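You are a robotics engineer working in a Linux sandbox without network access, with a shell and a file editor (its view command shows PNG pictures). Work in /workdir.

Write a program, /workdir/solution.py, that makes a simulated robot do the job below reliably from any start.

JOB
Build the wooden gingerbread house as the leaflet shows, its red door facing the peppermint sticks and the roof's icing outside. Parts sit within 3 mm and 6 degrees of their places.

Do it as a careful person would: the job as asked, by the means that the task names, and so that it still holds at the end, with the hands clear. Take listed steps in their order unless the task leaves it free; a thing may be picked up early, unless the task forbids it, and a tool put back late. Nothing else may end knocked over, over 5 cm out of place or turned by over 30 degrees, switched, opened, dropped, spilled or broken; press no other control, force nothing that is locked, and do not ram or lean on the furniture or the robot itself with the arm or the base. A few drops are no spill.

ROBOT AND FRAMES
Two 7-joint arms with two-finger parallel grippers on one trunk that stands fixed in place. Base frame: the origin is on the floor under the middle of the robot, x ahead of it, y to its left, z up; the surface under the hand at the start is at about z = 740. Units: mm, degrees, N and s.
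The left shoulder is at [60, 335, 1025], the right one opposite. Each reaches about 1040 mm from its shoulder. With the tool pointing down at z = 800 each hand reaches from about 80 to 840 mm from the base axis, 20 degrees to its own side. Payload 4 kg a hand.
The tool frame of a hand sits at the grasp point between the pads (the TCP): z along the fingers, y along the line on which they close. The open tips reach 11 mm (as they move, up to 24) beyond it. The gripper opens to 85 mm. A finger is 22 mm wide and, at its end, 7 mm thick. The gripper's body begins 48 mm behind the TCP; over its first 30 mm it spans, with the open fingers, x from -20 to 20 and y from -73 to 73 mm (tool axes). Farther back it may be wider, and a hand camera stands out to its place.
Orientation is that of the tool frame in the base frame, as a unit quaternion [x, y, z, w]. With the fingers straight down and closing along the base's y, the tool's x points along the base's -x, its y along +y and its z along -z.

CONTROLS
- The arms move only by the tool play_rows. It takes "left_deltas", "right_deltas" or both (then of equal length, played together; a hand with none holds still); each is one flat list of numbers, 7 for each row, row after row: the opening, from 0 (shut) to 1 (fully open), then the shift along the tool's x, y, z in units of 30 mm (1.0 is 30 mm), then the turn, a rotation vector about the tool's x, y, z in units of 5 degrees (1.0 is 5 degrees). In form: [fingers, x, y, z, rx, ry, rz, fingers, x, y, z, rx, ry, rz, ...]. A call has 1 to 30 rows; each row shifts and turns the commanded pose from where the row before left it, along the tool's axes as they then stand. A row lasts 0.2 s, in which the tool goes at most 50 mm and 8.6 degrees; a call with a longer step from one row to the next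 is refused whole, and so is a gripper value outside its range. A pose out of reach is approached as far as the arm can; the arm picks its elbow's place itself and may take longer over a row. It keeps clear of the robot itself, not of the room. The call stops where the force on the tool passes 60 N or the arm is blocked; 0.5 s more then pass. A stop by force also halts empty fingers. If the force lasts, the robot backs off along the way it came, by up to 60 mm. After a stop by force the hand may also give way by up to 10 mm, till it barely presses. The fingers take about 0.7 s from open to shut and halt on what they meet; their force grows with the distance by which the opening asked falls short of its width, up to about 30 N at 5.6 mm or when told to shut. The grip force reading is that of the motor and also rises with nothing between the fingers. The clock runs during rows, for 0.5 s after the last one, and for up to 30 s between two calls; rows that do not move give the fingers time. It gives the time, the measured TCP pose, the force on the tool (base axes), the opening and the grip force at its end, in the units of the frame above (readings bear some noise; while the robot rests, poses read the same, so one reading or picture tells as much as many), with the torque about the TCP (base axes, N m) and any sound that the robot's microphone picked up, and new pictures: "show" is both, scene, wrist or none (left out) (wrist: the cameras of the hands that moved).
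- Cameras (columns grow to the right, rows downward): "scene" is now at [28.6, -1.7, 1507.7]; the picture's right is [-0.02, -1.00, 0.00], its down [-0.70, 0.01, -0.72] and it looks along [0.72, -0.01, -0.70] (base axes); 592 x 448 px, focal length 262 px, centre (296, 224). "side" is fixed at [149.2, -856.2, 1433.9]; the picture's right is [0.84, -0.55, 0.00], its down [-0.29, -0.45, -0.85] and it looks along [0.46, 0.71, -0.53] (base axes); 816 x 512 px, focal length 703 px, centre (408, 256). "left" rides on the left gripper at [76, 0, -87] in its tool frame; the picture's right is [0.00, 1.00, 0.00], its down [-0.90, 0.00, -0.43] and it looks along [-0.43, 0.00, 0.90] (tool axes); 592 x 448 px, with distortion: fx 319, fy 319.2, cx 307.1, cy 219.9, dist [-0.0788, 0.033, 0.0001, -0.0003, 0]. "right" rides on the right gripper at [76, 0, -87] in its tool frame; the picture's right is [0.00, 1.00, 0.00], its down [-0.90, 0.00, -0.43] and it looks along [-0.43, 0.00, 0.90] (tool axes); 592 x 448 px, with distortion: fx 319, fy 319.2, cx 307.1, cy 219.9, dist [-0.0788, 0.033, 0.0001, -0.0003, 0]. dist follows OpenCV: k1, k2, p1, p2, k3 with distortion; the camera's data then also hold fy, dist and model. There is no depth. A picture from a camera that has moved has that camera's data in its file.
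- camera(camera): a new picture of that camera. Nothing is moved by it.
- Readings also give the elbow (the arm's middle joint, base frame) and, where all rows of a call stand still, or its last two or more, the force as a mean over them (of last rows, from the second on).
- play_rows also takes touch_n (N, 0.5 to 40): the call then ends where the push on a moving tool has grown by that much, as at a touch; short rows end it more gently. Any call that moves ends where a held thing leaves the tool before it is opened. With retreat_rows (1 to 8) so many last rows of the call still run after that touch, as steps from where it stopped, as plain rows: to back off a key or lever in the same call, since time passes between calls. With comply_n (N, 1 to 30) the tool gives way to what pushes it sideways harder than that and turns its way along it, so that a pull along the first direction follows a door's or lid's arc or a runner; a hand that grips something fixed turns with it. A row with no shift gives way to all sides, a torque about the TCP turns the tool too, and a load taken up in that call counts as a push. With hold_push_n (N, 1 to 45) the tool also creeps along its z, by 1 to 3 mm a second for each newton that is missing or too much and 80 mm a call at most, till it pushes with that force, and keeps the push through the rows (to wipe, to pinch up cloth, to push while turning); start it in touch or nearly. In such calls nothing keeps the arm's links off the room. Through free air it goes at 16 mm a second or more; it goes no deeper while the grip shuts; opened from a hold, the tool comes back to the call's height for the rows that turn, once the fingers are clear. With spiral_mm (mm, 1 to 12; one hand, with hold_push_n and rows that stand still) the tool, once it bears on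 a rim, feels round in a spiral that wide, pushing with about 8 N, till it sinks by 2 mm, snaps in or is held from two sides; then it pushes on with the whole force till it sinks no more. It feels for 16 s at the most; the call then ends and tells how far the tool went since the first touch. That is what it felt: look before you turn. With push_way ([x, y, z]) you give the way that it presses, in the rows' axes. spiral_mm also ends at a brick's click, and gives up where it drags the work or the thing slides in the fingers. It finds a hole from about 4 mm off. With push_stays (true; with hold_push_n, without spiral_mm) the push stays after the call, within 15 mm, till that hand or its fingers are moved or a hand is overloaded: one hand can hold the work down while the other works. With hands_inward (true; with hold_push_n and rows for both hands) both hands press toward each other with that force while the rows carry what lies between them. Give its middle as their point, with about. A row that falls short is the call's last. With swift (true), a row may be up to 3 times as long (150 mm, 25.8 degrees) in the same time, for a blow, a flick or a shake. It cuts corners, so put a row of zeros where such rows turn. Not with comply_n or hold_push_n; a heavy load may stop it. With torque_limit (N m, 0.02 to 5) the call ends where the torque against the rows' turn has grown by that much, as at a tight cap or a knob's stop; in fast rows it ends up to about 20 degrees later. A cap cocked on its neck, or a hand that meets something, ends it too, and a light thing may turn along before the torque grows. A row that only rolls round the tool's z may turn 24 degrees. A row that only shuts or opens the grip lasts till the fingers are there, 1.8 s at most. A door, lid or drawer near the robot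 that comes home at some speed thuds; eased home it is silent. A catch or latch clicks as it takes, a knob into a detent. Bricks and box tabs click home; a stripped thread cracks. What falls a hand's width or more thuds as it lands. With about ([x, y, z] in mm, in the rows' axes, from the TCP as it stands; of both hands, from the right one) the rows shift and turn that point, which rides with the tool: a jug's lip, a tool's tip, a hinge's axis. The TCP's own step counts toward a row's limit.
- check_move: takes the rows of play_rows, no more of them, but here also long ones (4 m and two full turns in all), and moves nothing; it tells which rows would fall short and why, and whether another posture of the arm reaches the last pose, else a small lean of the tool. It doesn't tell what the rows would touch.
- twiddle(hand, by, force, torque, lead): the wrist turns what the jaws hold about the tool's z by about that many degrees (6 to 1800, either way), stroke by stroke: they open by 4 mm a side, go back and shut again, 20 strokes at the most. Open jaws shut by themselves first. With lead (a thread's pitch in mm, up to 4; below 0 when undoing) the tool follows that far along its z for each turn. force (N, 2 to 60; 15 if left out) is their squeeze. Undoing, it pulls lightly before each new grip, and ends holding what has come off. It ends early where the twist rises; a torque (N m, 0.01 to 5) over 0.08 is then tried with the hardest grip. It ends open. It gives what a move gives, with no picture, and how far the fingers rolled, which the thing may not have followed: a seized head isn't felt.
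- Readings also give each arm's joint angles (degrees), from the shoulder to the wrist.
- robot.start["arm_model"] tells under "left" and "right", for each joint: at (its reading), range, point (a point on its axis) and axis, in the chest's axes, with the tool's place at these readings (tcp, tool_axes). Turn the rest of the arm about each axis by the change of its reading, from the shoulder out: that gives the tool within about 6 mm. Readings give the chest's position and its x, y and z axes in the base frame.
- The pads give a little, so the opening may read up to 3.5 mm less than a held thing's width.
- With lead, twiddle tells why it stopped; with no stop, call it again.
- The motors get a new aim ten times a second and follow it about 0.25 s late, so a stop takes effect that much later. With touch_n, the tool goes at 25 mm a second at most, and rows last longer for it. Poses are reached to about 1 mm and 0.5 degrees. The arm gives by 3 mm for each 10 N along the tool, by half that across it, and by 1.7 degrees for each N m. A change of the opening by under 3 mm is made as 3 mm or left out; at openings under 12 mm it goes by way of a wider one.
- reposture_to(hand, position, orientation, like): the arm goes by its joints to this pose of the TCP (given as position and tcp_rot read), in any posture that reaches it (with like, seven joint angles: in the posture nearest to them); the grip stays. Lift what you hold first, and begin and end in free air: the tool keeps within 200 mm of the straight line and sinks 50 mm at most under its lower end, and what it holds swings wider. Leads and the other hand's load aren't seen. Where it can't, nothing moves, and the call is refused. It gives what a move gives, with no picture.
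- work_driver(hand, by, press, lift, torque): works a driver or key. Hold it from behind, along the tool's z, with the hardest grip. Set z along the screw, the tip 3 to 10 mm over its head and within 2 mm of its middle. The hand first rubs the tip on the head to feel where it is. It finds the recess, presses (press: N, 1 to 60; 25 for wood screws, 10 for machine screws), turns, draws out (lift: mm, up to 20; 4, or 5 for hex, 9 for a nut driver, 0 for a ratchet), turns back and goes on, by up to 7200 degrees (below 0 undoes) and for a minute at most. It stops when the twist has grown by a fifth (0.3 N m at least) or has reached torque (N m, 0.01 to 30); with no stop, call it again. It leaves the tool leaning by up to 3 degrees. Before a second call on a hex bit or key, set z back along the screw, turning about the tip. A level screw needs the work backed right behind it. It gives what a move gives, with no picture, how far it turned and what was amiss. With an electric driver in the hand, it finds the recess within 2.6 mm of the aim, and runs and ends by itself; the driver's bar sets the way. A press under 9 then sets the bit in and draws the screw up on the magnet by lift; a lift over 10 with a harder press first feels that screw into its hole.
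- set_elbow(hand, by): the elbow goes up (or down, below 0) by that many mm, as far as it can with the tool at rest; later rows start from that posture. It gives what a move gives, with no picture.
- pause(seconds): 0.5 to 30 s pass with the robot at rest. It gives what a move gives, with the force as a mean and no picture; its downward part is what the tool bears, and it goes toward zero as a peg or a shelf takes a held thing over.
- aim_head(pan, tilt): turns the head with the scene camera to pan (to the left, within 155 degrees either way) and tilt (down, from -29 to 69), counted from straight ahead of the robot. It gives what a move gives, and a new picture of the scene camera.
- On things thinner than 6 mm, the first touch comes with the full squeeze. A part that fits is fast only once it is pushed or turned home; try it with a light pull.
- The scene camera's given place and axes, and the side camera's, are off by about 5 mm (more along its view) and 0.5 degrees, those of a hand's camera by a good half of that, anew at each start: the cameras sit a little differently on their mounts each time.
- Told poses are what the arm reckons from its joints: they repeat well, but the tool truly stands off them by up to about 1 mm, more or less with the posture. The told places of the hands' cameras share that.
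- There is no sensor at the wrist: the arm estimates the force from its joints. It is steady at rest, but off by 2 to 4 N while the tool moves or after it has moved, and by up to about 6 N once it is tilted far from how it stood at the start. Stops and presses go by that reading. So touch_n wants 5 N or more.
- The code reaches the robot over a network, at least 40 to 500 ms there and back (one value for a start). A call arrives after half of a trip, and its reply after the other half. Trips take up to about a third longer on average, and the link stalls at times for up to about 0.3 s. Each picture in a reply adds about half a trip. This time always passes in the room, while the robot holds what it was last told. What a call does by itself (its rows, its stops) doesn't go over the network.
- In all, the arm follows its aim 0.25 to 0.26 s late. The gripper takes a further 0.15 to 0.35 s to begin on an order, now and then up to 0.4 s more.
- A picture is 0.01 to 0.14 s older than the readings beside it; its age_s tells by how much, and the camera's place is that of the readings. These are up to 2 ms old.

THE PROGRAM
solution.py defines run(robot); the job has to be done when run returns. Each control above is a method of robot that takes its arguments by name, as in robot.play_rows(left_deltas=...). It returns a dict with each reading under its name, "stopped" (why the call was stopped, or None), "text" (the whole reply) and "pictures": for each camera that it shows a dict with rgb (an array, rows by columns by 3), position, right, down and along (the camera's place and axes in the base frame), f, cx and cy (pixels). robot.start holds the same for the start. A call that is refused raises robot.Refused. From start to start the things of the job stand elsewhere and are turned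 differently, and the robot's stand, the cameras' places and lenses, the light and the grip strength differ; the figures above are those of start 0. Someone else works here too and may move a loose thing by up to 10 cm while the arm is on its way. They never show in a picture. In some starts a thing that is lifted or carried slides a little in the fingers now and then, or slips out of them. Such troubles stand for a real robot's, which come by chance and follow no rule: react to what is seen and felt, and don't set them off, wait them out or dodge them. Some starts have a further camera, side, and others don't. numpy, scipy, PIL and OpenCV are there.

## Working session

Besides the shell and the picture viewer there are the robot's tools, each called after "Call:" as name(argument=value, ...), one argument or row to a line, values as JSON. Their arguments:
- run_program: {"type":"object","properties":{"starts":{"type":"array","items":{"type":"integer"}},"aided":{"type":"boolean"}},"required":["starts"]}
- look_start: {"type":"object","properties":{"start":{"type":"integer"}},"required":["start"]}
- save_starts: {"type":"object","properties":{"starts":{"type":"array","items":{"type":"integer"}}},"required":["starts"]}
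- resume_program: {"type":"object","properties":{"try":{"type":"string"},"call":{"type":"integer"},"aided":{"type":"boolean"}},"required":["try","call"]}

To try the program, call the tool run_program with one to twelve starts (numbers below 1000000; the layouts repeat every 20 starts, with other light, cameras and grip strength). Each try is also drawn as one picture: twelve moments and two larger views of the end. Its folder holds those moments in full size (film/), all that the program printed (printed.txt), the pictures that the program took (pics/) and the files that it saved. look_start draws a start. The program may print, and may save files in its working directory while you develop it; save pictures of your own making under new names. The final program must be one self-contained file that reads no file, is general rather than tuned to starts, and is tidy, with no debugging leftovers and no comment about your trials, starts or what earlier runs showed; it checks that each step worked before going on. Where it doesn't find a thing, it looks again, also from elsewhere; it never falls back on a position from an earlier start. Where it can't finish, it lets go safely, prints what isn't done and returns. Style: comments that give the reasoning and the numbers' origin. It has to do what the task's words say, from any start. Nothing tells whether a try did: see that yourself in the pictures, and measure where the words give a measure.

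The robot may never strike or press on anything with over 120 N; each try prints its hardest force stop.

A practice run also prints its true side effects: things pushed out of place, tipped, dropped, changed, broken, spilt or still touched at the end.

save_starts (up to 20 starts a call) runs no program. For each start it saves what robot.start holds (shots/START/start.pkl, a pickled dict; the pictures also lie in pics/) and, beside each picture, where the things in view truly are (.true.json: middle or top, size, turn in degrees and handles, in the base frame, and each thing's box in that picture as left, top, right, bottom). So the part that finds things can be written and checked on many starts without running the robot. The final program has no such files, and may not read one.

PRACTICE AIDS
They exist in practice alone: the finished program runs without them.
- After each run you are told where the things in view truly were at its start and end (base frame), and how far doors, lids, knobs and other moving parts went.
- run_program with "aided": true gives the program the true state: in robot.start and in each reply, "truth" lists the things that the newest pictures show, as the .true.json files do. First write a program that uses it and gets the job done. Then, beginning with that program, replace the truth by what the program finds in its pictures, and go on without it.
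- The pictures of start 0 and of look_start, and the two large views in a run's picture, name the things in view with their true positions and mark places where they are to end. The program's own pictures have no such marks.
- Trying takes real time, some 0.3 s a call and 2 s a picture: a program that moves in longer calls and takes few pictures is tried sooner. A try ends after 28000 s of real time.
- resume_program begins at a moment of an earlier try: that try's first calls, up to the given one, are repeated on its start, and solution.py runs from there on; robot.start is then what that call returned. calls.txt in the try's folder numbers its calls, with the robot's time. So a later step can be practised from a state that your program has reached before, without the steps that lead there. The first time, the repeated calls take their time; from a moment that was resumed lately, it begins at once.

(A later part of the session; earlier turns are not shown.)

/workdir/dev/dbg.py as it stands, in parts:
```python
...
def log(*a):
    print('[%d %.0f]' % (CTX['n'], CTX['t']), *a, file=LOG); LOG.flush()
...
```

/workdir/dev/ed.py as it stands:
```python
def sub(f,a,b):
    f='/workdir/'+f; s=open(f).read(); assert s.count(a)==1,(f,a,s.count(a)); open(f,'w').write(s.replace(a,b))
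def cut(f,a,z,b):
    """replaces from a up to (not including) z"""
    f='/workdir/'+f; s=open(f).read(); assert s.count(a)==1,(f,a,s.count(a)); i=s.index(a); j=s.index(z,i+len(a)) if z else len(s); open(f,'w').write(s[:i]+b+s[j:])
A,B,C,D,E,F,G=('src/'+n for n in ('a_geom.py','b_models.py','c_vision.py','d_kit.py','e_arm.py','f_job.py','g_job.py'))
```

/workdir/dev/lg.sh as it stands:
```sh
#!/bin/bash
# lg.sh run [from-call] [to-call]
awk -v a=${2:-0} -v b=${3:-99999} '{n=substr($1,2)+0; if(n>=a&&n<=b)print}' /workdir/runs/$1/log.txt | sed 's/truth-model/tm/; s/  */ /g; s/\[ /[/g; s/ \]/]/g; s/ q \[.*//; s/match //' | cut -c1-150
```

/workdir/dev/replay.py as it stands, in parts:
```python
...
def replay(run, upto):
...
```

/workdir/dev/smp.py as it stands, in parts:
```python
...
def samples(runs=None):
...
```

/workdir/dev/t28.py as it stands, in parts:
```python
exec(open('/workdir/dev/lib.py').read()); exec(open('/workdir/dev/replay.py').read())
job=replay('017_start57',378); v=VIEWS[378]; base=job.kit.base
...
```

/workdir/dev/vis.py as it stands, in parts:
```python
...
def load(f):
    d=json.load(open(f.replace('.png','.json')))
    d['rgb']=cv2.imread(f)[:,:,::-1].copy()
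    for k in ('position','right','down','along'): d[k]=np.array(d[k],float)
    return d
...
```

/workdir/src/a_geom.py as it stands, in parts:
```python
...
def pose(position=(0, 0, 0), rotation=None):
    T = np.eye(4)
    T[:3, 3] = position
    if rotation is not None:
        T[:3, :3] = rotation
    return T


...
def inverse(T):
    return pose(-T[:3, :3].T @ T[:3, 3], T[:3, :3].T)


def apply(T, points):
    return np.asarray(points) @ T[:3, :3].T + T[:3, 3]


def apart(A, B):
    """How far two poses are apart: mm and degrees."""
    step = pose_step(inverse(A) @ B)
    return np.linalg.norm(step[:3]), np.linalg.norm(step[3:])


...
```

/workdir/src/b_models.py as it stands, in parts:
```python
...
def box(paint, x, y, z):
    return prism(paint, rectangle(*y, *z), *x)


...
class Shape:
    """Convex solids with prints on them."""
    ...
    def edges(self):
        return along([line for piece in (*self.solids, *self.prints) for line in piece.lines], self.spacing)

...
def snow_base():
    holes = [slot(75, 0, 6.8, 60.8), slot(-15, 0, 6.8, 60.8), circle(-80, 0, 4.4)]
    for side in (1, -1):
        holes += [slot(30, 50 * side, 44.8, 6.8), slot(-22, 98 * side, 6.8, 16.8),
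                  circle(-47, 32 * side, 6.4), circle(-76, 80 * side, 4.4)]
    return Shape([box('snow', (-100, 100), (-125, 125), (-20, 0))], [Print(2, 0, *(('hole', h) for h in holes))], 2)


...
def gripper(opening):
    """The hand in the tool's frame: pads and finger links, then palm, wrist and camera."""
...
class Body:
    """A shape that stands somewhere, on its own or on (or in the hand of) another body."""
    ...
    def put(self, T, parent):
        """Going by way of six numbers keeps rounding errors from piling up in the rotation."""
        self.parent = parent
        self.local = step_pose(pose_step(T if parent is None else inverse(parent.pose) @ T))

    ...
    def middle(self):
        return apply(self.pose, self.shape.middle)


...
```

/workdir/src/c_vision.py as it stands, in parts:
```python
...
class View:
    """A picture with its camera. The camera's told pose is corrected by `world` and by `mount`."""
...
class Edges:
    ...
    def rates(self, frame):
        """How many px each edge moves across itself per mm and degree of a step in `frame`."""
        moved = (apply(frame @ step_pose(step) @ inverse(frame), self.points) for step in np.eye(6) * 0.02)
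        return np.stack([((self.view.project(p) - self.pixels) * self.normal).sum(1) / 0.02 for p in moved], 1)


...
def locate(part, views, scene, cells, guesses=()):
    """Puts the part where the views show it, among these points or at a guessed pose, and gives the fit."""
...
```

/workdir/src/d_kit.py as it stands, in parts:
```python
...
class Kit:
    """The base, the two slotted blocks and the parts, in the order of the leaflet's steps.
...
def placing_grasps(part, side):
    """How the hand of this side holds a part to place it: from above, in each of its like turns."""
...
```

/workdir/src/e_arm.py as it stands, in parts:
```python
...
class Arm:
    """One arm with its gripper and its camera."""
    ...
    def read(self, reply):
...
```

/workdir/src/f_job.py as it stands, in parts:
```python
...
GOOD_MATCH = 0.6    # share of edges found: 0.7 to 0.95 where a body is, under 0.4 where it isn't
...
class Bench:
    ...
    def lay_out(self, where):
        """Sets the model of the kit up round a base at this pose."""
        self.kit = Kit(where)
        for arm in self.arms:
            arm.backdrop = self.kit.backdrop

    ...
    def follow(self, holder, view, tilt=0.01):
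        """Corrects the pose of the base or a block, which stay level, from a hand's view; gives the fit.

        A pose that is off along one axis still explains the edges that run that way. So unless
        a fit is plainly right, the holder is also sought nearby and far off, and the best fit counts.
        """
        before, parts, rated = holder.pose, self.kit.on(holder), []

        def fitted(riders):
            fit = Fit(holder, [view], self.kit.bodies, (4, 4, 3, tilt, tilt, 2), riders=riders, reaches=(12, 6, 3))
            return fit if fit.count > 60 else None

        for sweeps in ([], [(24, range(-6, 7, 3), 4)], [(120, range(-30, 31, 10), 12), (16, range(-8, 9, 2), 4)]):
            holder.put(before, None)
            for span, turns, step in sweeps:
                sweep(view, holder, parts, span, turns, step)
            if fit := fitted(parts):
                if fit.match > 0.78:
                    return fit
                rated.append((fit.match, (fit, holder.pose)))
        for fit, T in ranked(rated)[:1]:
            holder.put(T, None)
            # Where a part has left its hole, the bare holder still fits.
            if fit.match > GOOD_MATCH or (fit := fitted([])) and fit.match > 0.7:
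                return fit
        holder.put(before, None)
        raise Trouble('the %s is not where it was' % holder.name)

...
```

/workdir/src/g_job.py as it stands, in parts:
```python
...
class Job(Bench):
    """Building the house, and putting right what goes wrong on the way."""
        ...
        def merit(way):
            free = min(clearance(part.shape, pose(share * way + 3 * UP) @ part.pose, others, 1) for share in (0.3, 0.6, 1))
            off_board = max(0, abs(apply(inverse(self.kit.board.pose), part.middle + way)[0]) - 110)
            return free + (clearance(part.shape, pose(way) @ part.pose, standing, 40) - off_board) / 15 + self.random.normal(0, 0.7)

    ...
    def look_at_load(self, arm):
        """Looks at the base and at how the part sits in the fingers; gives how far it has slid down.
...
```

View /tmp/a.png

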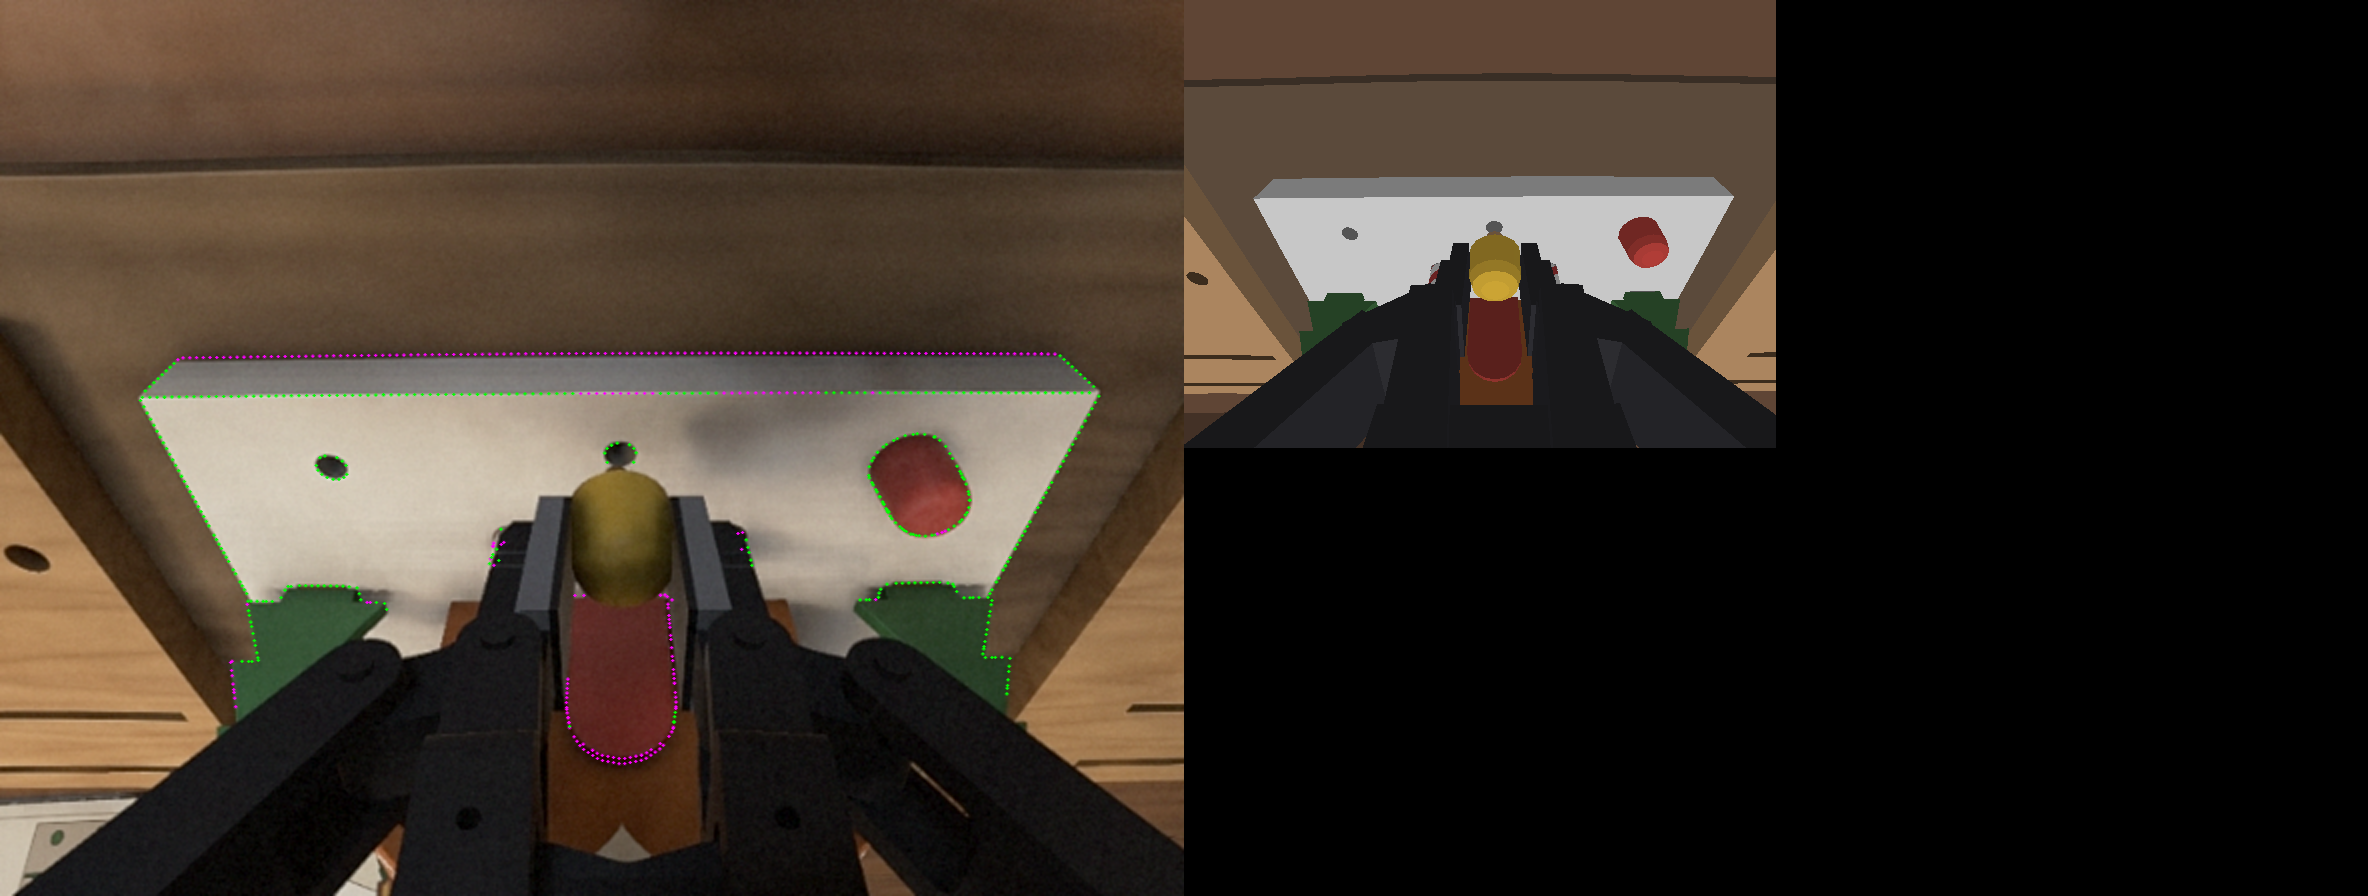

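```bash
cd /workdir; cat > dev/t29.py <<'EOF'
exec(open('/workdir/dev/lib.py').read()); exec(open('/workdir/dev/replay.py').read())
import sys
_f=Job.follow
def f(s,h,v,**k):
    fit=_f(s,h,v,**k); e=fit.edges[0]; L=apply(inverse(h.pose),e.points); low=abs(L[:,2]-h.shape.low[2])<0.01
    r=e.rates(h.pose)[:,2]; ok=low&(e.merit[:,0]>0)&(abs(r)>0.5)
    near=np.where(e.merit>0,abs(e.found),9).min(1)
    if ok.sum()>20 or fit.match<0.78: print(s.robot.k,h.name,'m %.2f  1.5px %.2f 2px %.2f'%(fit.match,(near<1.5).mean(),(near<2).mean()),ok.sum(),'dz %.2f px %.2f'%(np.median(e.found[ok,0]/r[ok]),np.median(e.found[ok,0]*np.sign(r[ok]))) if ok.sum() else '')
    return fit
Job.follow=f
replay(sys.argv[1],10000)
EOF
export OMP_NUM_THREADS=1 OPENBLAS_NUM_THREADS=1; python dev/t29.py 017_start57 > /tmp/o1 2>&1 & python dev/t29.py 017_start49; wait; cat /tmp/o1
```

```text
269 snow base m 0.81  1.5px 0.89 2px 0.94 122 dz 1.44 px 0.78
297 snow base m 0.72  1.5px 0.89 2px 0.93 0 
388 snow base m 0.66  1.5px 0.76 2px 0.86 0 
392 snow base m 0.70  1.5px 0.81 2px 0.86 78 dz 1.23 px 1.03
411 snow base m 0.74  1.5px 0.78 2px 0.86 100 dz 2.50 px 2.20
415 snow base m 0.75  1.5px 0.84 2px 0.92 79 dz 2.11 px 1.73
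246 snow base m 0.81  1.5px 0.95 2px 0.97 72 dz 1.54 px 0.89
295 snow base m 0.76  1.5px 0.88 2px 0.94 0 
349 snow base m 0.82  1.5px 0.91 2px 0.91 31 dz 1.41 px 0.78
the snow base keeps moving; trying again
410 snow base m 0.67  1.5px 0.70 2px 0.88 125 dz 2.25 px 1.88
```

```bash
cd /workdir; cat > /tmp/e.py <<'EOF'
exec(open('/workdir/dev/ed.py').read())
sub(B,"""    return Shape([box('snow', (-100, 100), (-125, 125), (-20, 0))]""","""    # It is 20 mm thick, but the lowest 2 mm are lost in shadow.
    return Shape([box('snow', (-100, 100), (-125, 125), (-18, 0))]""")
sub(F,"""            # Where a part has left its hole, the bare holder still fits.
            if fit.match > GOOD_MATCH or (fit := fitted([])) and fit.match > 0.7:
""","""            # A move takes more proof than a stay. Where a part has left its hole, the bare holder still fits.
            if fit.match > (0.5 if apart(before, T)[0] < 3 else 0.68) or (fit := fitted([])) and fit.match > 0.7:
""")
EOF
python /tmp/e.py; cat dev/t22.py dev/mksmp.py; ls runs/015*/locs*.pkl; cat dev/t18.py
```

```text
exec(open('/workdir/dev/lib.py').read())
import sys,os
def light(run):
    c=f'/tmp/light_{run}.pkl'
    if not os.path.exists(c):
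        out=[]
        with open(f'/workdir/runs/{run}/rec.pkl','rb') as f:
            while True:
                try: n,kw,r=pickle.load(f)
                except EOFError: break
                if isinstance(r,dict): r.pop('pictures',None)
                out.append((n,kw,r))
        pickle.dump(out,open(c,'wb'))
    return pickle.load(open(c,'rb'))
if __name__=='__main__':
  for f in sorted(glob.glob('runs/*/rec.pkl')):
    run=f.split('/')[1]; R=light(run)
    if len(R)<100: continue
    b=[t['centre'] for t in R[0][2].get('truth') or [] if 'door' in t['name']]
    L=np.array([r['left_elbow'] for n,k,r in R if isinstance(r,dict) and 'left_elbow' in r]); Q=np.array([r['right_elbow'] for n,k,r in R if isinstance(r,dict) and 'left_elbow' in r])
    print(run,b and (np.array(b[0])-(63,250,0))[:2],'L y',L[0,1],L[:,1].max(),'zmin',L[:,2].min(),'R y',Q[0,1],Q[:,1].min(),Q[:,2].min())
# mksmp.py run... : writes runs/RUN/locs.pkl, the situations in which a loose part was searched for
exec(open('/workdir/dev/lib.py').read()); exec(open('/workdir/dev/replay.py').read())
import sys,re
for run in sys.argv[1:]:
    job=replay(run,44); R=job.robot.R; L=open(f'runs/{run}/log.txt').read().split('\n')
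    out=[]; start=None; seen=set(); order=[p.name for p in job.kit.parts]; placed=set()
    for l in L:
        m=re.match(r'\[(\d+) \d+\] +(.*)',l)
        if not m: continue
        c,t=int(m[1]),m[2]
        if t.startswith('verify'): placed.add(t.split(' ',2)[2])
        if t.startswith('find '): start=(c,'far')
        if t.startswith('look_closely'): start=(c,'close')
        if t.startswith('best') and start and c>start[0]:
            name=t[5:t.index(' match')]; vs=[]; last=None; truth=[]
            for k in range(start[0],c+1):
                n,kw,r=R[k]
                if isinstance(r,dict) and 'left_position' in r: last=r
                if n=='camera' and k>start[0]:
                    a=job.left if kw['camera']=='left' else job.right
                    hands=[(b.world@pose(last[b.name+'_position'],Rotation.from_quat(last[b.name+'_tcp_rot']).as_matrix()),last[b.name+'_grip_width']) for b in job.arms]
                    vs.append((r['pictures'][a.name],a.mount,a.white,a.world,hands)); truth+=r['truth'] or []
            if sum(o['name']==name and o['kind']==start[1] for o in out)<2:
                out.append(dict(run=run,call=c,name=name,kind=start[1],views=vs,base=job.kit.base.pose,placed=set(placed)-{name},truth=truth))
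            start=None
    pickle.dump(out,open(f'runs/{run}/locs.pkl','wb')); print(run,[(o['name'],o['kind'],len(o['views'])) for o in out])
runs/015_start40/locs.pkl
runs/015_start41/locs.pkl
runs/015_start42/locs.pkl
runs/015_start43/locs.pkl
runs/015_start44/locs.pkl
runs/015_start45/locs.pkl
exec(open('/workdir/dev/lib.py').read()); exec(open('/workdir/dev/smp.py').read())
import sys
found=pickle.load(open('/workdir/dev/found.pkl','rb')); ims=[]
class R: start=pickle.load(open('shots/0/start.pkl','rb'))
for k,s in enumerate(samples()):
    if sys.argv[1:] and str(k) not in sys.argv[1:]: continue
    p=s['part']; kit=s['kit']
    if (s['run'],p.name) not in found or k==26: continue
    p.put(found[s['run'],p.name],None); p.state='loose'
    job=Job(R()); job.kit=kit
    for a in job.arms: a.hand.local=kit.board.pose @ hand_pose((20, a.side * 310, 260), a.side * 90)
    arm=job.left if p.middle[1]>kit.board.pose[1,3] else job.right
    t=time.time(); G=list(itertools.islice(job.loose_grasps(arm,p),1)); t=time.time()-t
    out='%d %s %.1fs n=%d'%(k,p.name,t,len(G))
    if G:
        g=G[0]; T=p.pose@g.pose; y,l=arm.yaw_and_lean(T)
        out+=' w %.0f/%.0f tip %s yaw %.0f lean %.0f area %d'%(g.width,g.opening,apply(g.pose,(0,0,finger_tip(g.width))).round(),y,np.linalg.norm(l),hold(p,g.pose,g.width))
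        if g.for_placing: out+=' PLACING'
        else:
            arm.hand.local=T; arm.hand.shape=gripper(round(g.width)); p.put(p.pose,arm.hand); p.state='held'; arm.load=p; arm.grasp=g
            t=time.time(); H=takeovers(p,g,-arm.side); out+=' direct %d'%len(H)
            if not H: H=stopgaps(p,g,arm.side); out+=' stopgaps %d'%len(H)
            if H:
                M=next(job.meetings(arm,H[0])); out+=' room %.0f meet %s'%(room_between(g,H[0]),(apply(M,p.shape.middle)-kit.base.pose[:3,3]).round())
                for a,gg in ((arm,g),(job.other(arm),H[0])):
                    y,l=a.yaw_and_lean(M@gg.pose); out+=' %s %.0f%s'%(a.name[0],y,l.round())
            out+=' %.1fs'%(time.time()-t)
    print(out)
```

```bash
cd /workdir; cat dev/smp.py dev/t16.py; dev/lg.sh 015_start45 | grep -E "DROP|find|best|look_c|TROUBLE" | head -30 | cut -c1-140
```

```text
# loads the practice-drop samples: list of dict(run,name,kit,part,views,hands,truth)
def samples(runs=None):
    for run in runs or sorted(os.path.basename(os.path.dirname(f)) for f in glob.glob('/workdir/runs/*/samples.pkl')):
        cache=f'/tmp/smp_{run}.pkl'
        if not os.path.exists(cache):
            R=records(run); S=pickle.load(open(f'/workdir/runs/{run}/samples.pkl','rb'))
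            pickle.dump([(n,[(R[v[0]][2]['pictures'][v[1]],)+v[1:] for v in vs],b) for n,vs,b in S],open(cache,'wb'))
        for name,vs,bodies in pickle.load(open(cache,'rb')):
            B={n:(T,s) for n,T,s in bodies}
            kit=Kit(B['snow base'][0])
            for b in (kit.board,*kit.holders): b.put(B[b.name][0],None)
            for p in kit.parts:
                T,s=B[p.name]; p.state=s
                p.put(T,kit.base if s=='placed' else p.block if s=='waiting' else None)
            part=[p for p in kit.parts if p.name==name][0]
            views=[View(v[0],v[2],v[3],v[4]) for v in vs]
            hands=[[Body('hand',gripper(int(min(85,round(w)))),T) for T,w in v[5].values()] for v in vs]
            for v,h in zip(views,hands): v.hands=h
            yield dict(run=run,name=name,kit=kit,part=part,views=views,hands=hands,truth=[t for v in vs for t in v[6] or []],arm=vs[0][1] if vs else None)
import os
exec(open('/workdir/dev/lib.py').read()); exec(open('/workdir/dev/smp.py').read())
import sys
ims=[]; found={}
sel=[int(a) for a in sys.argv[1:]]
for k,s in enumerate(samples()):
    p=s['part']; kit=s['kit']
    for q in kit.parts:
        if (s['run'],q.name) in found: q.put(found[s['run'],q.name],None); q.state='loose'
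    if sel and k not in sel: continue
    key={'wall': 'side wall', 'roof': 'roof', 'stick': 'stick', 'tree': 'tree'}.get(p.kind,p.name)
    c=[t for t in s['truth'] if key in t['name'] and all(np.linalg.norm(t['centre']-q.middle)>8 for q in kit.parts if q.state!='lost' and q.kind==p.kind)]
    t=min(c,key=lambda t:np.linalg.norm(t['centre']-p.middle))
    t0=time.time()
    cells=np.mgrid[-200:200:5,-200:200:5,-35:130:5].reshape(3,-1).T+np.r_[p.middle[:2],kit.base.pose[2,3]]
    f=locate(p,s['views'],kit.bodies,cells); T=p.pose
    if f.match>0.45: found[s['run'],p.name]=T
    print(k,p.name,'%.1fs'%(time.time()-t0),'%.2f'%f.match,'n',f.count,'err',(t['centre']-p.middle).round(),'tilt %d/%d'%(np.degrees(np.arccos(T[2,2])),t['tilt']))
if not sel: pickle.dump(found,open('/workdir/dev/found.pkl','wb'))
[67 99] look_closely left door gable
[79 115] best door gable 0.79 n 1037 at [513.83 300.6 824.2] tilt 0 tm [-1.83 -0.6 0.8] yaw -90.0 tilt 0
[79 115] best door gable 0.79 n 1345 at [514.08 300.6 824.15] tilt 0 tm [-2.08 -0.6 0.85] yaw -90.0 tilt 0
[79 115] best door gable 0.81 n 996 at [513.75 300.6 824.24] tilt 0 tm [-1.75 -0.6 0.76] yaw -90.0 tilt 0
[79 115] -> look_closely True
[173 255] PRACTICE DROP right roof panel 11 13 [26.2 -62.79 146.17]
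[173 255] TROUBLE in lay_roof practice drop
[173 255] find right roof panel
[185 270] best right roof panel 0.66 n 167 at [401.48 -129.2 730.31] tilt 19 tm [43.52 89.2 84.69] yaw -10.0 tilt 0
[185 270] best right roof panel 0.69 n 291 at [402.94 -134. 732.4] tilt 161 tm [42.06 94. 82.6] yaw -10.0 tilt 0
[185 270] best right roof panel 0.18 n 93 at [336.96 -34.8 958.63] tilt 148 tm [108.04 -5.2 -143.63] yaw -10.0 tilt 0
[185 270] best right roof panel 0.21 n 117 at [335.89 -30.42 958.07] tilt 145 tm [109.11 -9.58 -143.07] yaw -10.0 tilt 0
[185 270] best right roof panel 0.15 n 396 at [380.47 -31.22 861.51] tilt 62 tm [64.53 -8.78 -46.51] yaw -10.0 tilt 0
[185 270] best right roof panel 0.16 n 406 at [384.09 -30.49 857.13] tilt 64 tm [60.91 -9.51 -42.13] yaw -10.0 tilt 0
[198 291] best right roof panel 0.42 n 296 at [389.44 -111.12 775.72] tilt 50 tm [55.56 71.12 39.28] yaw -10.0 tilt 0
[198 291] best right roof panel 0.53 n 396 at [391.06 -110.54 775.53] tilt 130 tm [53.94 70.54 39.47] yaw -10.0 tilt 0
[198 291] best right roof panel 0.47 n 820 at [428.6 -53.86 825.06] tilt 31 tm [16.4 13.86 -10.06] yaw -10.0 tilt 0
[198 291] best right roof panel 0.45 n 705 at [431.9 -55.67 823.24] tilt 31 tm [13.1 15.67 -8.24] yaw -10.0 tilt 0
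[198 291] look_closely right right roof panel
[210 310] best right roof panel 0.13 n 1065 at [433.76 -53.84 820.67] tilt 27 tm [11.24 13.84 -5.67] yaw -10.0 tilt 0
[210 310] best right roof panel 0.42 n 459 at [442.39 -39.47 756.25] tilt 5 tm [2.61 -0.53 58.75] yaw -10.0 tilt 0
[210 310] best right roof panel 0.41 n 371 at [446.23 -39.4 759.47] tilt 179 tm [-1.23 -0.6 55.53] yaw -10.0 tilt 0
[210 310] -> look_closely False
[210 310] best right roof panel 0.47 n 139 at [526.88 -142.49 727.88] tilt 149 tm [40.12 -57.51 73.12] yaw -90.0 tilt 0
[210 310] best right roof panel 0.59 n 95 at [527.92 -135.99 728.36] tilt 33 tm [39.08 -64.01 72.64] yaw -90.0 tilt 0
[223 336] best right roof panel 0.30 n 325 at [441.51 -49.99 849.2] tilt 48 tm [3.49 9.99 -34.2] yaw -10.0 tilt 0
[223 336] best right roof panel 0.30 n 325 at [441.44 -50.03 849.22] tilt 48 tm [3.56 10.03 -34.22] yaw -10.0 tilt 0
[223 336] best right roof panel 0.33 n 147 at [491.91 -131.28 918.29] tilt 107 tm [-46.91 91.28 -103.29] yaw -10.0 tilt 0
[223 336] best right roof panel 0.42 n 93 at [493.81 -132.38 921.56] tilt 109 tm [-48.81 92.38 -106.56] yaw -10.0 tilt 0
[223 336] best right roof panel 0.28 n 118 at [460.14 -22.17 774.56] tilt 101 tm [-15.14 -17.83 40.44] yaw -10.0 tilt 0
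```

```bash
cd /workdir; cat > dev/smp2.py <<'EOF'
exec(open('/workdir/dev/smp.py').read())
KEY={'wall': 'side wall', 'roof': 'roof', 'stick': 'stick', 'tree': 'tree'}
def all_samples():
    """dict(kit,part,views,truth(centre,tilt),kind,tag)"""
    found=pickle.load(open('/workdir/dev/found.pkl','rb')); done=[]
    def true_of(p,kit,truth):
        c=[t for t in truth if KEY.get(p.kind,p.name) in t['name'] and all(np.linalg.norm(t['centre']-q.middle)>8 for q in kit.parts if q.state!='lost' and q.kind==p.kind and q is not p)]
        return min(c,key=lambda t:np.linalg.norm(t['centre']-p.middle)) if c else None
    for s in samples():
        kit,p=s['kit'],s['part']
        for q in kit.parts:
            if (s['run'],q.name) in done and (s['run'],q.name) in found: q.put(found[s['run'],q.name],None); q.state='loose'
        done.append((s['run'],p.name))
        yield dict(kit=kit,part=p,views=s['views'],truth=true_of(p,kit,s['truth']),kind='far',tag=s['run'])
    for f in sorted(glob.glob('/workdir/runs/015*/locs.pkl')):
        for s in pickle.load(open(f,'rb')):
            kit=Kit(s['base']); p=[q for q in kit.parts if q.name==s['name']][0]
            for q in kit.parts:
                home=apply(kit.base.pose@q.place,q.shape.middle)
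                if q is not p and q.name in s['placed'] and any(np.linalg.norm(t['centre']-home)<6 for t in s['truth']): q.parent,q.local,q.state=kit.base,q.place,'placed'
            p.state='lost'; t=true_of(p,kit,s['truth'])
            views=[View(*v[:4]) for v in s['views']]
            for v,w in zip(views,s['views']): v.hands=[Body('hand',gripper(int(min(85,round(x)))),T) for T,x in w[4]]
            if t: p.put(pose(np.array(t['centre'])+(12,-9,8)-p.shape.middle),None)
            yield dict(kit=kit,part=p,views=views,truth=t,kind=s['kind'],tag='%s@%d'%(s['run'],s['call']))
EOF
cat > dev/t30.py <<'EOF'
exec(open('/workdir/dev/lib.py').read()); exec(open('/workdir/dev/smp2.py').read())
import sys
half=sys.argv[1]; sel=[int(a) for a in sys.argv[2:]]; bad=0;n=0;T0=time.process_time()
for k,s in enumerate(all_samples()):
    if (sel and k not in sel) or (half!='a' and k%2!=int(half)) or not s['truth']: continue
    p,kit,t=s['part'],s['kit'],s['truth']
    cells=np.mgrid[-200:200:5,-200:200:5,-32:130:5].reshape(3,-1).T+np.r_[p.middle[:2],kit.base.pose[2,3]] if s['kind']=='far' else p.middle+np.mgrid[-40:41:4, -40:41:4, -40:41:4].reshape(3, -1).T
    f=locate(p,s['views'],kit.bodies,cells); tilt=np.degrees(np.arccos(p.pose[2,2])); err=t['centre']-p.middle
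    ok=np.linalg.norm(err)<5 and (abs(tilt-t['tilt'])<8 or p.kind=='stick'); n+=1; bad+=not ok
    if not ok or sel or f.match<0.55: print(k,'ok ' if ok else 'BAD',s['tag'],s['kind'],p.name,'%.2f'%f.match,'n',f.count,'err',err.round(),'tilt %d/%d'%(tilt,t['tilt']),flush=True)
print('bad',bad,'of',n,'cpu %.1f'%((time.process_time()-T0)/n))
EOF
cat > dev/both.sh <<'EOF'
#!/bin/bash
export OMP_NUM_THREADS=1 OPENBLAS_NUM_THREADS=1; f=$1; shift
python $f 0 "$@" > /tmp/o1 2>&1 & python $f 1 "$@"; wait; cat /tmp/o1
EOF
chmod +x dev/both.sh; dev/both.sh dev/t30.py
```

```text
19 BAD 013_start27 far right stick 0.36 n 47 err [ 96.  98. -77.] tilt 23/0
45 BAD 015_start41@317 close right wall 0.99 n 199 err [  0.  -0. -12.] tilt 179/0
53 BAD 015_start42@326 close right wall 1.00 n 202 err [  1.  -0. -12.] tilt 179/0
55 BAD 015_start43@60 close window gable 0.18 n 292 err [28.  7. 71.] tilt 95/0
69 BAD 015_start45@79 close door gable 0.10 n 407 err [-3. 14. 12.] tilt 64/0
71 BAD 015_start45@210 close right roof panel 0.30 n 87 err [ 3. -7. 86.] tilt 135/0
bad 6 of 36 cpu 3.3
6 BAD 013_start22 far window gable 0.50 n 633 err [-13.  -2.  26.] tilt 155/25
12 BAD 013_start24 far red gumdrop 0.80 n 140 err [1. 1. 1.] tilt 85/94
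20 ok  013_start27 far right tree 0.53 n 260 err [-0. -0. -1.] tilt 103/105
26 BAD 013_start28 far yellow gumdrop 1.00 n 15 err [-450. -468. -788.] tilt 78/94
30 BAD 013_start29 far right tree 0.19 n 126 err [-20.  84. -69.] tilt 49/90
70 BAD 015_start45@185 far right roof panel 0.74 n 228 err [-25.  86.  74.] tilt 28/0
bad 5 of 37 cpu 3.5
```

```bash
cd /workdir; for f in runs/0*/printed.txt; do n=$(grep -c "slipped out" $f); [ $n -gt 0 ] && echo $f $(grep "slipped out" $f | head -3); done; ls runs | wc -l; grep -H "look_at_load [0-9]" runs/01[5-7]*/log.txt | awk '$NF>2.5{print $1,$NF}' | cut -c6-60
```

```text
runs/012_start39/printed.txt TROUBLE left wall the left wall slipped out of the fingers
46
015_start42/log.txt:[146 3.797550331045386
016_start47/log.txt:[210 17.8369276912199
016_start47/log.txt:[250 18.016502620458255
016_start58/log.txt:[198 15.203169005984137
```

```bash
cd /workdir; dev/lg.sh 016_start47 203 258 | grep -v "fit snow\|fit right block" | cut -c1-125; dev/lg.sh 016_start58 198 206 | cut -c1-125;  grep -il "slip\|drop" runs/*/printed.txt
```

```text
[203 314] move right at [514.69 -127.67 859.03] err [-0.1 0.1 0.8] 0.16 w 6.1
[203 314] lay_roof right right roof panel
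[205 318] move right at [458.09 64.83 960.53] err [0.03 0.01 0.35] 0.12 w 6.1
[208 321] move right at [458.6 64.98 946.25] err [0.94 -0.02 -0.04] 0.10 w 6.1
[208 321] look_at_load right
[210 322] fit right roof panel 0.51 n 104 [0.04 -0.15 0.12 -0.02 -0.14 0.01] tm [-1.17 -0.39 -0.91] yaw 0.0 tilt 15
[210 322] fit right roof panel 0.57 n 102 [0.25 -0.15 0.14 -0.01 -0.58 -0.01] tm [-1.15 -0.43 -1.06] yaw 0.0 tilt 15
[210 322] fit right roof panel 0.47 n 104 [-0.21 -0.11 -1.82 -0.04 -0.16 -0.04] tm [-1.45 0.06 1.09] yaw 0.0 tilt 15
[210 322] fit right roof panel 0.66 n 445 [-0.15 0.08 1.44 -0.21 -1.47 -0.25] tm [-2.11 1.45 7.7] yaw 0.0 tilt 15
[210 322] fit right roof panel 0.66 n 446 [-0.22 0.07 -2.23 -0.2 -1.48 -0.26] tm [-2.29 1.52 8.02] yaw 0.0 tilt 15
[210 322] fit right roof panel 0.69 n 459 [-0.16 0.11 3.48 -0.18 -2.76 -0.27] tm [-3.22 3.83 16.91] yaw 0.0 tilt 15
[210 322] -> look_at_load 17.8369276912199
[211 324] move right 6 at [457.6 65.34 946.04] err [-0.52 0.32 0.1] 0.40 w 6.1
[212 329] move right 5 TOUCH at [459.2 56.24 918.24] err [0.96 -0.03 4.99] 0.66 w 6.1
[213 330] move right at [458.8 57.34 917.84] err [-0.4 1.1 -0.4] 0.16 w 24.1
[214 334] move right at [458.7 93.34 912.64] err [-0.36 -0.07 0.27] 0.16 w 24.1
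[215 335] move right at [459.3 96.24 923.44] err [0.19 0. 0.2] 0.00 w 24.1
[216 337] move right at [459.1 96.24 973.14] err [-0.2 0. -0.3] 0.11 w 24.1
[218 338] verify right right roof panel
[218 338] fit right roof panel 0.88 n 607 [-0.43 1.51 -0.46 -0.25 -0.17 -0.21] tm [-1. -0.72 -0.81] yaw 0.0 tilt 50
[218 338] -> verify True
[218 338] pick left roof panel
[220 343] move right at [565.45 -127.57 943.32] err [0.68 -0.24 -0.51] 0.39 w 26.7
[222 344] fit left roof panel 0.88 n 330 [-0.7 1.67 1.62 1.12 0.65 0.5] tm [0.07 -2.08 -2.29] yaw -90.0 tilt 0
[222 344] verify right left roof panel
[222 344] fit left roof panel 0.88 n 330 [-0.7 1.67 1.62 1.12 0.65 0.5] tm [0.07 -2.08 -2.29] yaw -90.0 tilt 0
[224 350] move right at [504.5 -149.66 907.19] err [-0.55 -0.07 -0.23] 0.12 w 85.3
[228 356] move right at [567.58 -121.73 872.1] err [-0.06 0.91 -0.25] 0.34 w 85.3
[232 362] move right at [589.74 -150.11 921.94] err [-0.53 -0.52 -0.51] 0.32 w 85.3
[234 363] fit left roof panel 0.84 n 1140 [0.01 0.92 0.42 -0.15 -0.04 0.09] tm [-0.64 -1.33 -1.09] yaw -90.0 tilt 0
[234 363] -> verify True
[236 368] move right at [565.32 -127.14 929.34] err [0.29 0.45 -0.44] 0.26 w 26.1
[238 369] GRASP w 6/26 tip [-0. 22. 42.] yaw -90 lean [-0. -0.] placing
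[238 369] take right left roof panel
[239 370] move right at [564.64 -127.25 883.48] err [-0.17 0.13 0.23] 0.27 w 26.1
[240 373] move right 10 at [564.54 -127.05 847.58] err [-0.27 0.33 -0.67] 0.32 w 26.1
[241 374] move right 10 at [564.84 -127.85 838.08] err [0.03 -0.46 -0.17] 0.30 w 26.1
[242 376] move right at [564.74 -127.35 838.48] err [-0.1 0.5 0.4] 0.49 w 6.1
[243 377] move right at [564.34 -127.75 858.98] err [-0.4 -0.4 0.5] 0.08 w 6.1
[243 377] lay_roof right left roof panel
[245 383] move right at [500.94 136.65 990.48] err [0.38 -0.47 0.76] 0.45 w 6.1
[248 386] move right at [498.98 136.84 946.66] err [-0.44 0.62 -0.2] 0.22 w 6.1
[248 386] look_at_load right
[250 387] fit left roof panel 0.79 n 103 [-0.08 0.01 0.21 0.04 0.18 -0.27] tm [0.12 -0.84 0.18] yaw 180.0 tilt 15
[250 387] fit left roof panel 0.79 n 103 [-0.07 0.01 0.18 0.04 0.27 -0.27] tm [0.06 -0.84 0.19] yaw 180.0 tilt 15
[250 387] fit left roof panel 0.78 n 105 [-0.1 0.02 -3.79 0.01 0.23 -0.28] tm [0.1 -0.82 0.21] yaw 180.0 tilt 15
[250 387] fit left roof panel 0.68 n 107 [-0.19 0.08 -3.57 -0.04 -0.41 -0.38] tm [0.53 -1.73 4.08] yaw 180.0 tilt 15
[250 387] fit left roof panel 0.68 n 105 [-0.16 0.12 -3.14 -0.04 -1.07 -0.41] tm [0.94 -2.77 8.12] yaw 180.0 tilt 15
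[250 387] fit left roof panel 0.87 n 459 [-0.19 0.14 3.51 -0.14 -2.41 -0.34] tm [1.98 -5.34 17.9] yaw 180.0 tilt 15
[250 387] -> look_at_load 18.016502620458255
[251 390] move right 6 at [498.77 136.13 945.87] err [-0.01 -0.47 -0.45] 0.23 w 6.1
[252 394] move right 5 at [498.87 147.03 917.17] err [-0.01 1.61 3.7] 0.60 w 6.1
[253 396] move right at [498.87 146.83 917.07] err [0. -0.2 -0.1] 0.23 w 24.1
[254 398] move right at [498.47 114.43 918.37] err [-0.37 -0.19 -2.16] 0.53 w 23.5
[255 400] move right at [497.87 110.93 928.27] err [-0.01 -0.59 -0.69] 0.16 w 24.1
[256 402] move right at [497.67 110.83 978.07] err [-0.2 -0.1 -0.2] 0.00 w 24.1
[258 403] verify right left roof panel
[258 403] fit left roof panel 0.93 n 621 [0.49 0.99 -0.16 -0.32 -0.37 0.28] tm [0.11 -0.21 -0.56] yaw -180.0 tilt 50
[258 403] -> verify True
[258 403] inspect
[198 281] fit left roof panel 0.77 n 447 [-0.28 -0.27 -0.24 0.14 -0.05 0.25] tm [0.33 3.2 -15.23] yaw 179.0 tilt 15
[198 281] fit left roof panel 0.60 n 121 [-0.04 -0.31 -0.2 0.34 2.8 0.16] tm [-1.16 2.84 -14.2] yaw 179.0 tilt 15
[198 281] fit left roof panel 0.60 n 115 [-0.02 -0.24 0.04 0.25 1.79 0.09] tm [-0.86 1.96 -10.43] yaw 179.0 tilt 15
[198 281] fit left roof panel 0.55 n 111 [-0.04 -0.24 2.23 0.2 0.66 0.05] tm [-0.33 0.5 -4.84] yaw 179.0 tilt 15
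[198 281] fit left roof panel 0.77 n 109 [-0.29 -0.34 3.78 0.21 0.03 0.22] tm [0.27 -1.03 0.26] yaw 179.0 tilt 15
[198 281] fit left roof panel 0.91 n 449 [-0.36 -0.32 -0.14 0.11 0.02 0.3] tm [0.34 -1. 0.34] yaw 179.0 tilt 15
[198 281] fit snow base 0.83 n 1414 [-0.28 0.13 -0.16 0.01 0.01 -0.04] tm [-0.76 -0.21 0.01] yaw -91.0 tilt 0
[198 281] -> look_at_load 15.203169005984137
[199 283] move right 6 at [502.75 -15.88 940.95] err [0.48 -0.1 -0.83] 0.44 w 6.0
[200 286] move right 5 TOUCH at [502.65 -12.38 930.75] err [0.29 -4.68 19.1] 0.39 w 6.0
[201 287] move right at [502.65 -12.28 930.75] err [0. 0.1 0.] 0.00 w 23.9
[202 290] move right at [501.75 -38.88 919.35] err [-0.62 -0.58 -0.16] 0.00 w 23.9
[203 292] move right at [501.65 -41.58 930.15] err [-0.04 0.16 0.18] 0.11 w 23.9
[204 293] move right at [502.05 -41.68 980.75] err [0.4 -0.1 0.6] 0.00 w 23.9
[206 294] verify right left roof panel
[206 294] fit left roof panel 0.95 n 593 [0.06 -0.11 -0.44 -0.05 -0.32 0.06] tm [-0.02 0.01 0.26] yaw 179.0 tilt 50
[206 294] -> verify True
[206 294] inspect
runs/006_start0/printed.txt
runs/007_start0/printed.txt
runs/008_start1/printed.txt
runs/008_start19/printed.txt
runs/008_start3/printed.txt
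runs/012_start39/printed.txt
runs/015_start40/printed.txt
runs/015_start41/printed.txt
runs/015_start42/printed.txt
runs/015_start43/printed.txt
runs/015_start44/printed.txt
runs/015_start45/printed.txt
runs/016_start57/printed.txt
```

```bash
cd /workdir; cat > dev/mkload.py <<'EOF'
exec(open('/workdir/dev/lib.py').read()); exec(open('/workdir/dev/replay.py').read())
import sys,re
# held parts just before they go in, straight from the record: nominal grasp, truth from the picture
out=[]
for run in sorted(glob.glob('/workdir/runs/01[5-9]*'))[int(sys.argv[1])::2]:
    run=run.split('/')[-1]
    try: job=replay(run,46)
    except Exception as e: print(run,e); continue
    R=job.robot.R; L=open(f'runs/{run}/log.txt').read().split('\n'); handed=set(); placed=[]
    for i,l in enumerate(L):
        m=re.match(r'\[(\d+) \d+\] +(.*)',l)
        if not m: continue
        c,t=int(m[1]),m[2]
        if t.startswith('fetch'): handed.add(t[6:])
        if t.startswith(('insert','lay_roof')): name=t.split(' ',2)[2]
        if t.startswith('look_at_load') and name not in handed and R[c+2][0]=='camera':
            a=job.left if 'left' in t else job.right; r=R[c+2][2]; last=R[c+1][2]; pic=r['pictures'][a.name]
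            out.append(dict(run=run,call=c+2,name=name,arm=a.name,pic={**pic,'rgb':cv2.imencode('.png',pic['rgb'])[1]},cal=(a.mount,a.white,a.world),width=last[a.name+'_grip_width'],base=job.kit.base.pose,truth=r['truth']))
pickle.dump(out,open('/tmp/load%s.pkl'%sys.argv[1],'wb')); print(len(out))
EOF
dev/both.sh dev/mkload.py 2>&1 | grep -v MISMATCH
cat > dev/t31.py <<'EOF'
exec(open('/workdir/dev/lib.py').read())
import sys
KEY={'wall': 'side wall', 'roof': 'roof', 'stick': 'stick', 'tree': 'tree'}
class R: start=pickle.load(open('shots/0/start.pkl','rb'))
E={}
for s in pickle.load(open('/tmp/load%s.pkl'%sys.argv[1],'rb')):
    job=Job(R()); job.lay_out(s['base']); kit=job.kit; arm=job.left if s['arm']=='left' else job.right
    v=View({**s['pic'],'rgb':cv2.imdecode(s['pic']['rgb'],-1)},*s['cal'])
    arm.hand.local=v.told@inverse(Arm.CAMERA); arm.hand.shape=gripper(round(s['width'])); v.hands=[arm.hand]
    for p in kit.parts:
        if p.name==s['name']: break
        p.parent,p.local,p.state=kit.base,p.place,'placed'
    g=placing_grasps(p,arm.side)[0]; p.parent,p.local,p.state=arm.hand,inverse(g.pose),'held'; arm.load,arm.grasp=p,g
    job.look=lambda a:v; job.follow=lambda *a:None
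    c=[t['centre'] for t in s['truth'] or [] if KEY.get(p.kind,p.name) in t['name']]
    if not c: continue
    t=min(c,key=lambda t:np.linalg.norm(t-p.middle)); before=t-p.middle
    if np.linalg.norm(before)>25: continue
    slid=job.look_at_load(arm); e=t-p.middle; E.setdefault(p.kind,[]).append(np.r_[before,e])
    if np.linalg.norm(e[:2])>2 or abs(e[2])>3 or np.linalg.norm(before)>3: print(s['run'],s['call'],p.name,'before',before.round(1),'after',e.round(1))
for k,e in E.items(): print(k,len(e),np.sqrt((np.array(e)**2).mean(0)))
EOF
dev/both.sh dev/t31.py
```

```text
the left hand fell short of its aim; trying again
the left hand fell short of its aim; trying again
the right hand fell short of its aim; looking again
58
the right hand fell short of its aim; looking again
76
016_start47 57 window gable before [-1.1 -1.6 -0.6] after [-1.  -1.8 -0.3]
016_start47 119 right wall before [-1.8 -1.   0.3] after [-1.9 -1.   0.5]
016_start47 210 right roof panel before [-1.4 -0.5 -0.8] after [-3.3  3.9 17. ]
016_start47 250 left roof panel before [ 0.5 -0.9  0.1] after [ 1.1 -2.8  8.2]
016_start49 61 window gable before [ 1.9  0.6 -1.9] after [ 3.3  0.9 -2.5]
016_start49 84 door gable before [ 1.8 -0.3 -0.5] after [ 3.4 -0.2 -1.4]
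016_start49 107 right wall before [ 1.9  0.8 -1.1] after [ 1.9  0.8 -1.1]
016_start49 130 left wall before [ 2.   1.2 -0.1] after [ 2.1 -0.2 -2.8]
016_start53 119 right wall before [-0.5 -0.7  0.3] after [-0.4 -0.7  3.3]
gable 18 [0.89 0.73 0.9  1.3  0.8  1.49]
wall 16 [1.05 0.62 0.88 1.06 0.61 1.63]
roof 11 [0.77 0.54 0.66 1.2  1.48 5.73]
chimney 2 [0.06 0.31 0.12 0.07 0.47 0.54]
tree 4 [0.71 0.52 1.28 0.53 0.56 0.7 ]
gumdrop 5 [0.45 0.29 1.31 0.28 0.38 0.55]
stick 2 [0.8  0.31 0.78 0.49 0.15 0.92]
015_start42 146 left wall before [ 1.7 -0.1 -3.9] after [ 1.7 -0.3 -0. ]
015_start42 192 right roof panel before [  0.3  -4.2 -13.7] after [ 0.4 -0.6  0.4]
015_start42 202 right roof panel before [  0.1  -4.6 -13.9] after [ 0.2 -0.7  0.2]
015_start42 212 right roof panel before [ -0.1  -4.5 -14.3] after [-0.2 -2.9 -9.1]
016_start52 61 window gable before [0.1 0.9 1.2] after [-0.2  0.9  3.2]
016_start54 107 right wall before [-1.1  1.9  0.1] after [-1.1  1.9  0.1]
016_start54 130 left wall before [-1.1  1.8  0.3] after [-1.1  1.8  0.3]
016_start58 198 left roof panel before [  0.1   3.5 -14.7] after [ 0.3 -1.   0.3]
gable 18 [0.67 0.9  0.72 0.74 0.85 1.44]
wall 18 [0.91 0.91 1.19 0.89 0.91 1.05]
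roof 23 [0.69 1.86 5.95 0.68 0.89 2.05]
stick 6 [0.72 0.88 0.83 0.64 0.87 0.93]
tree 4 [0.86 1.04 1.2  0.88 1.07 0.72]
chimney 2 [0.57 0.72 0.78 0.75 0.7  1.24]
gumdrop 5 [0.49 0.76 0.83 0.53 0.91 0.56]
```

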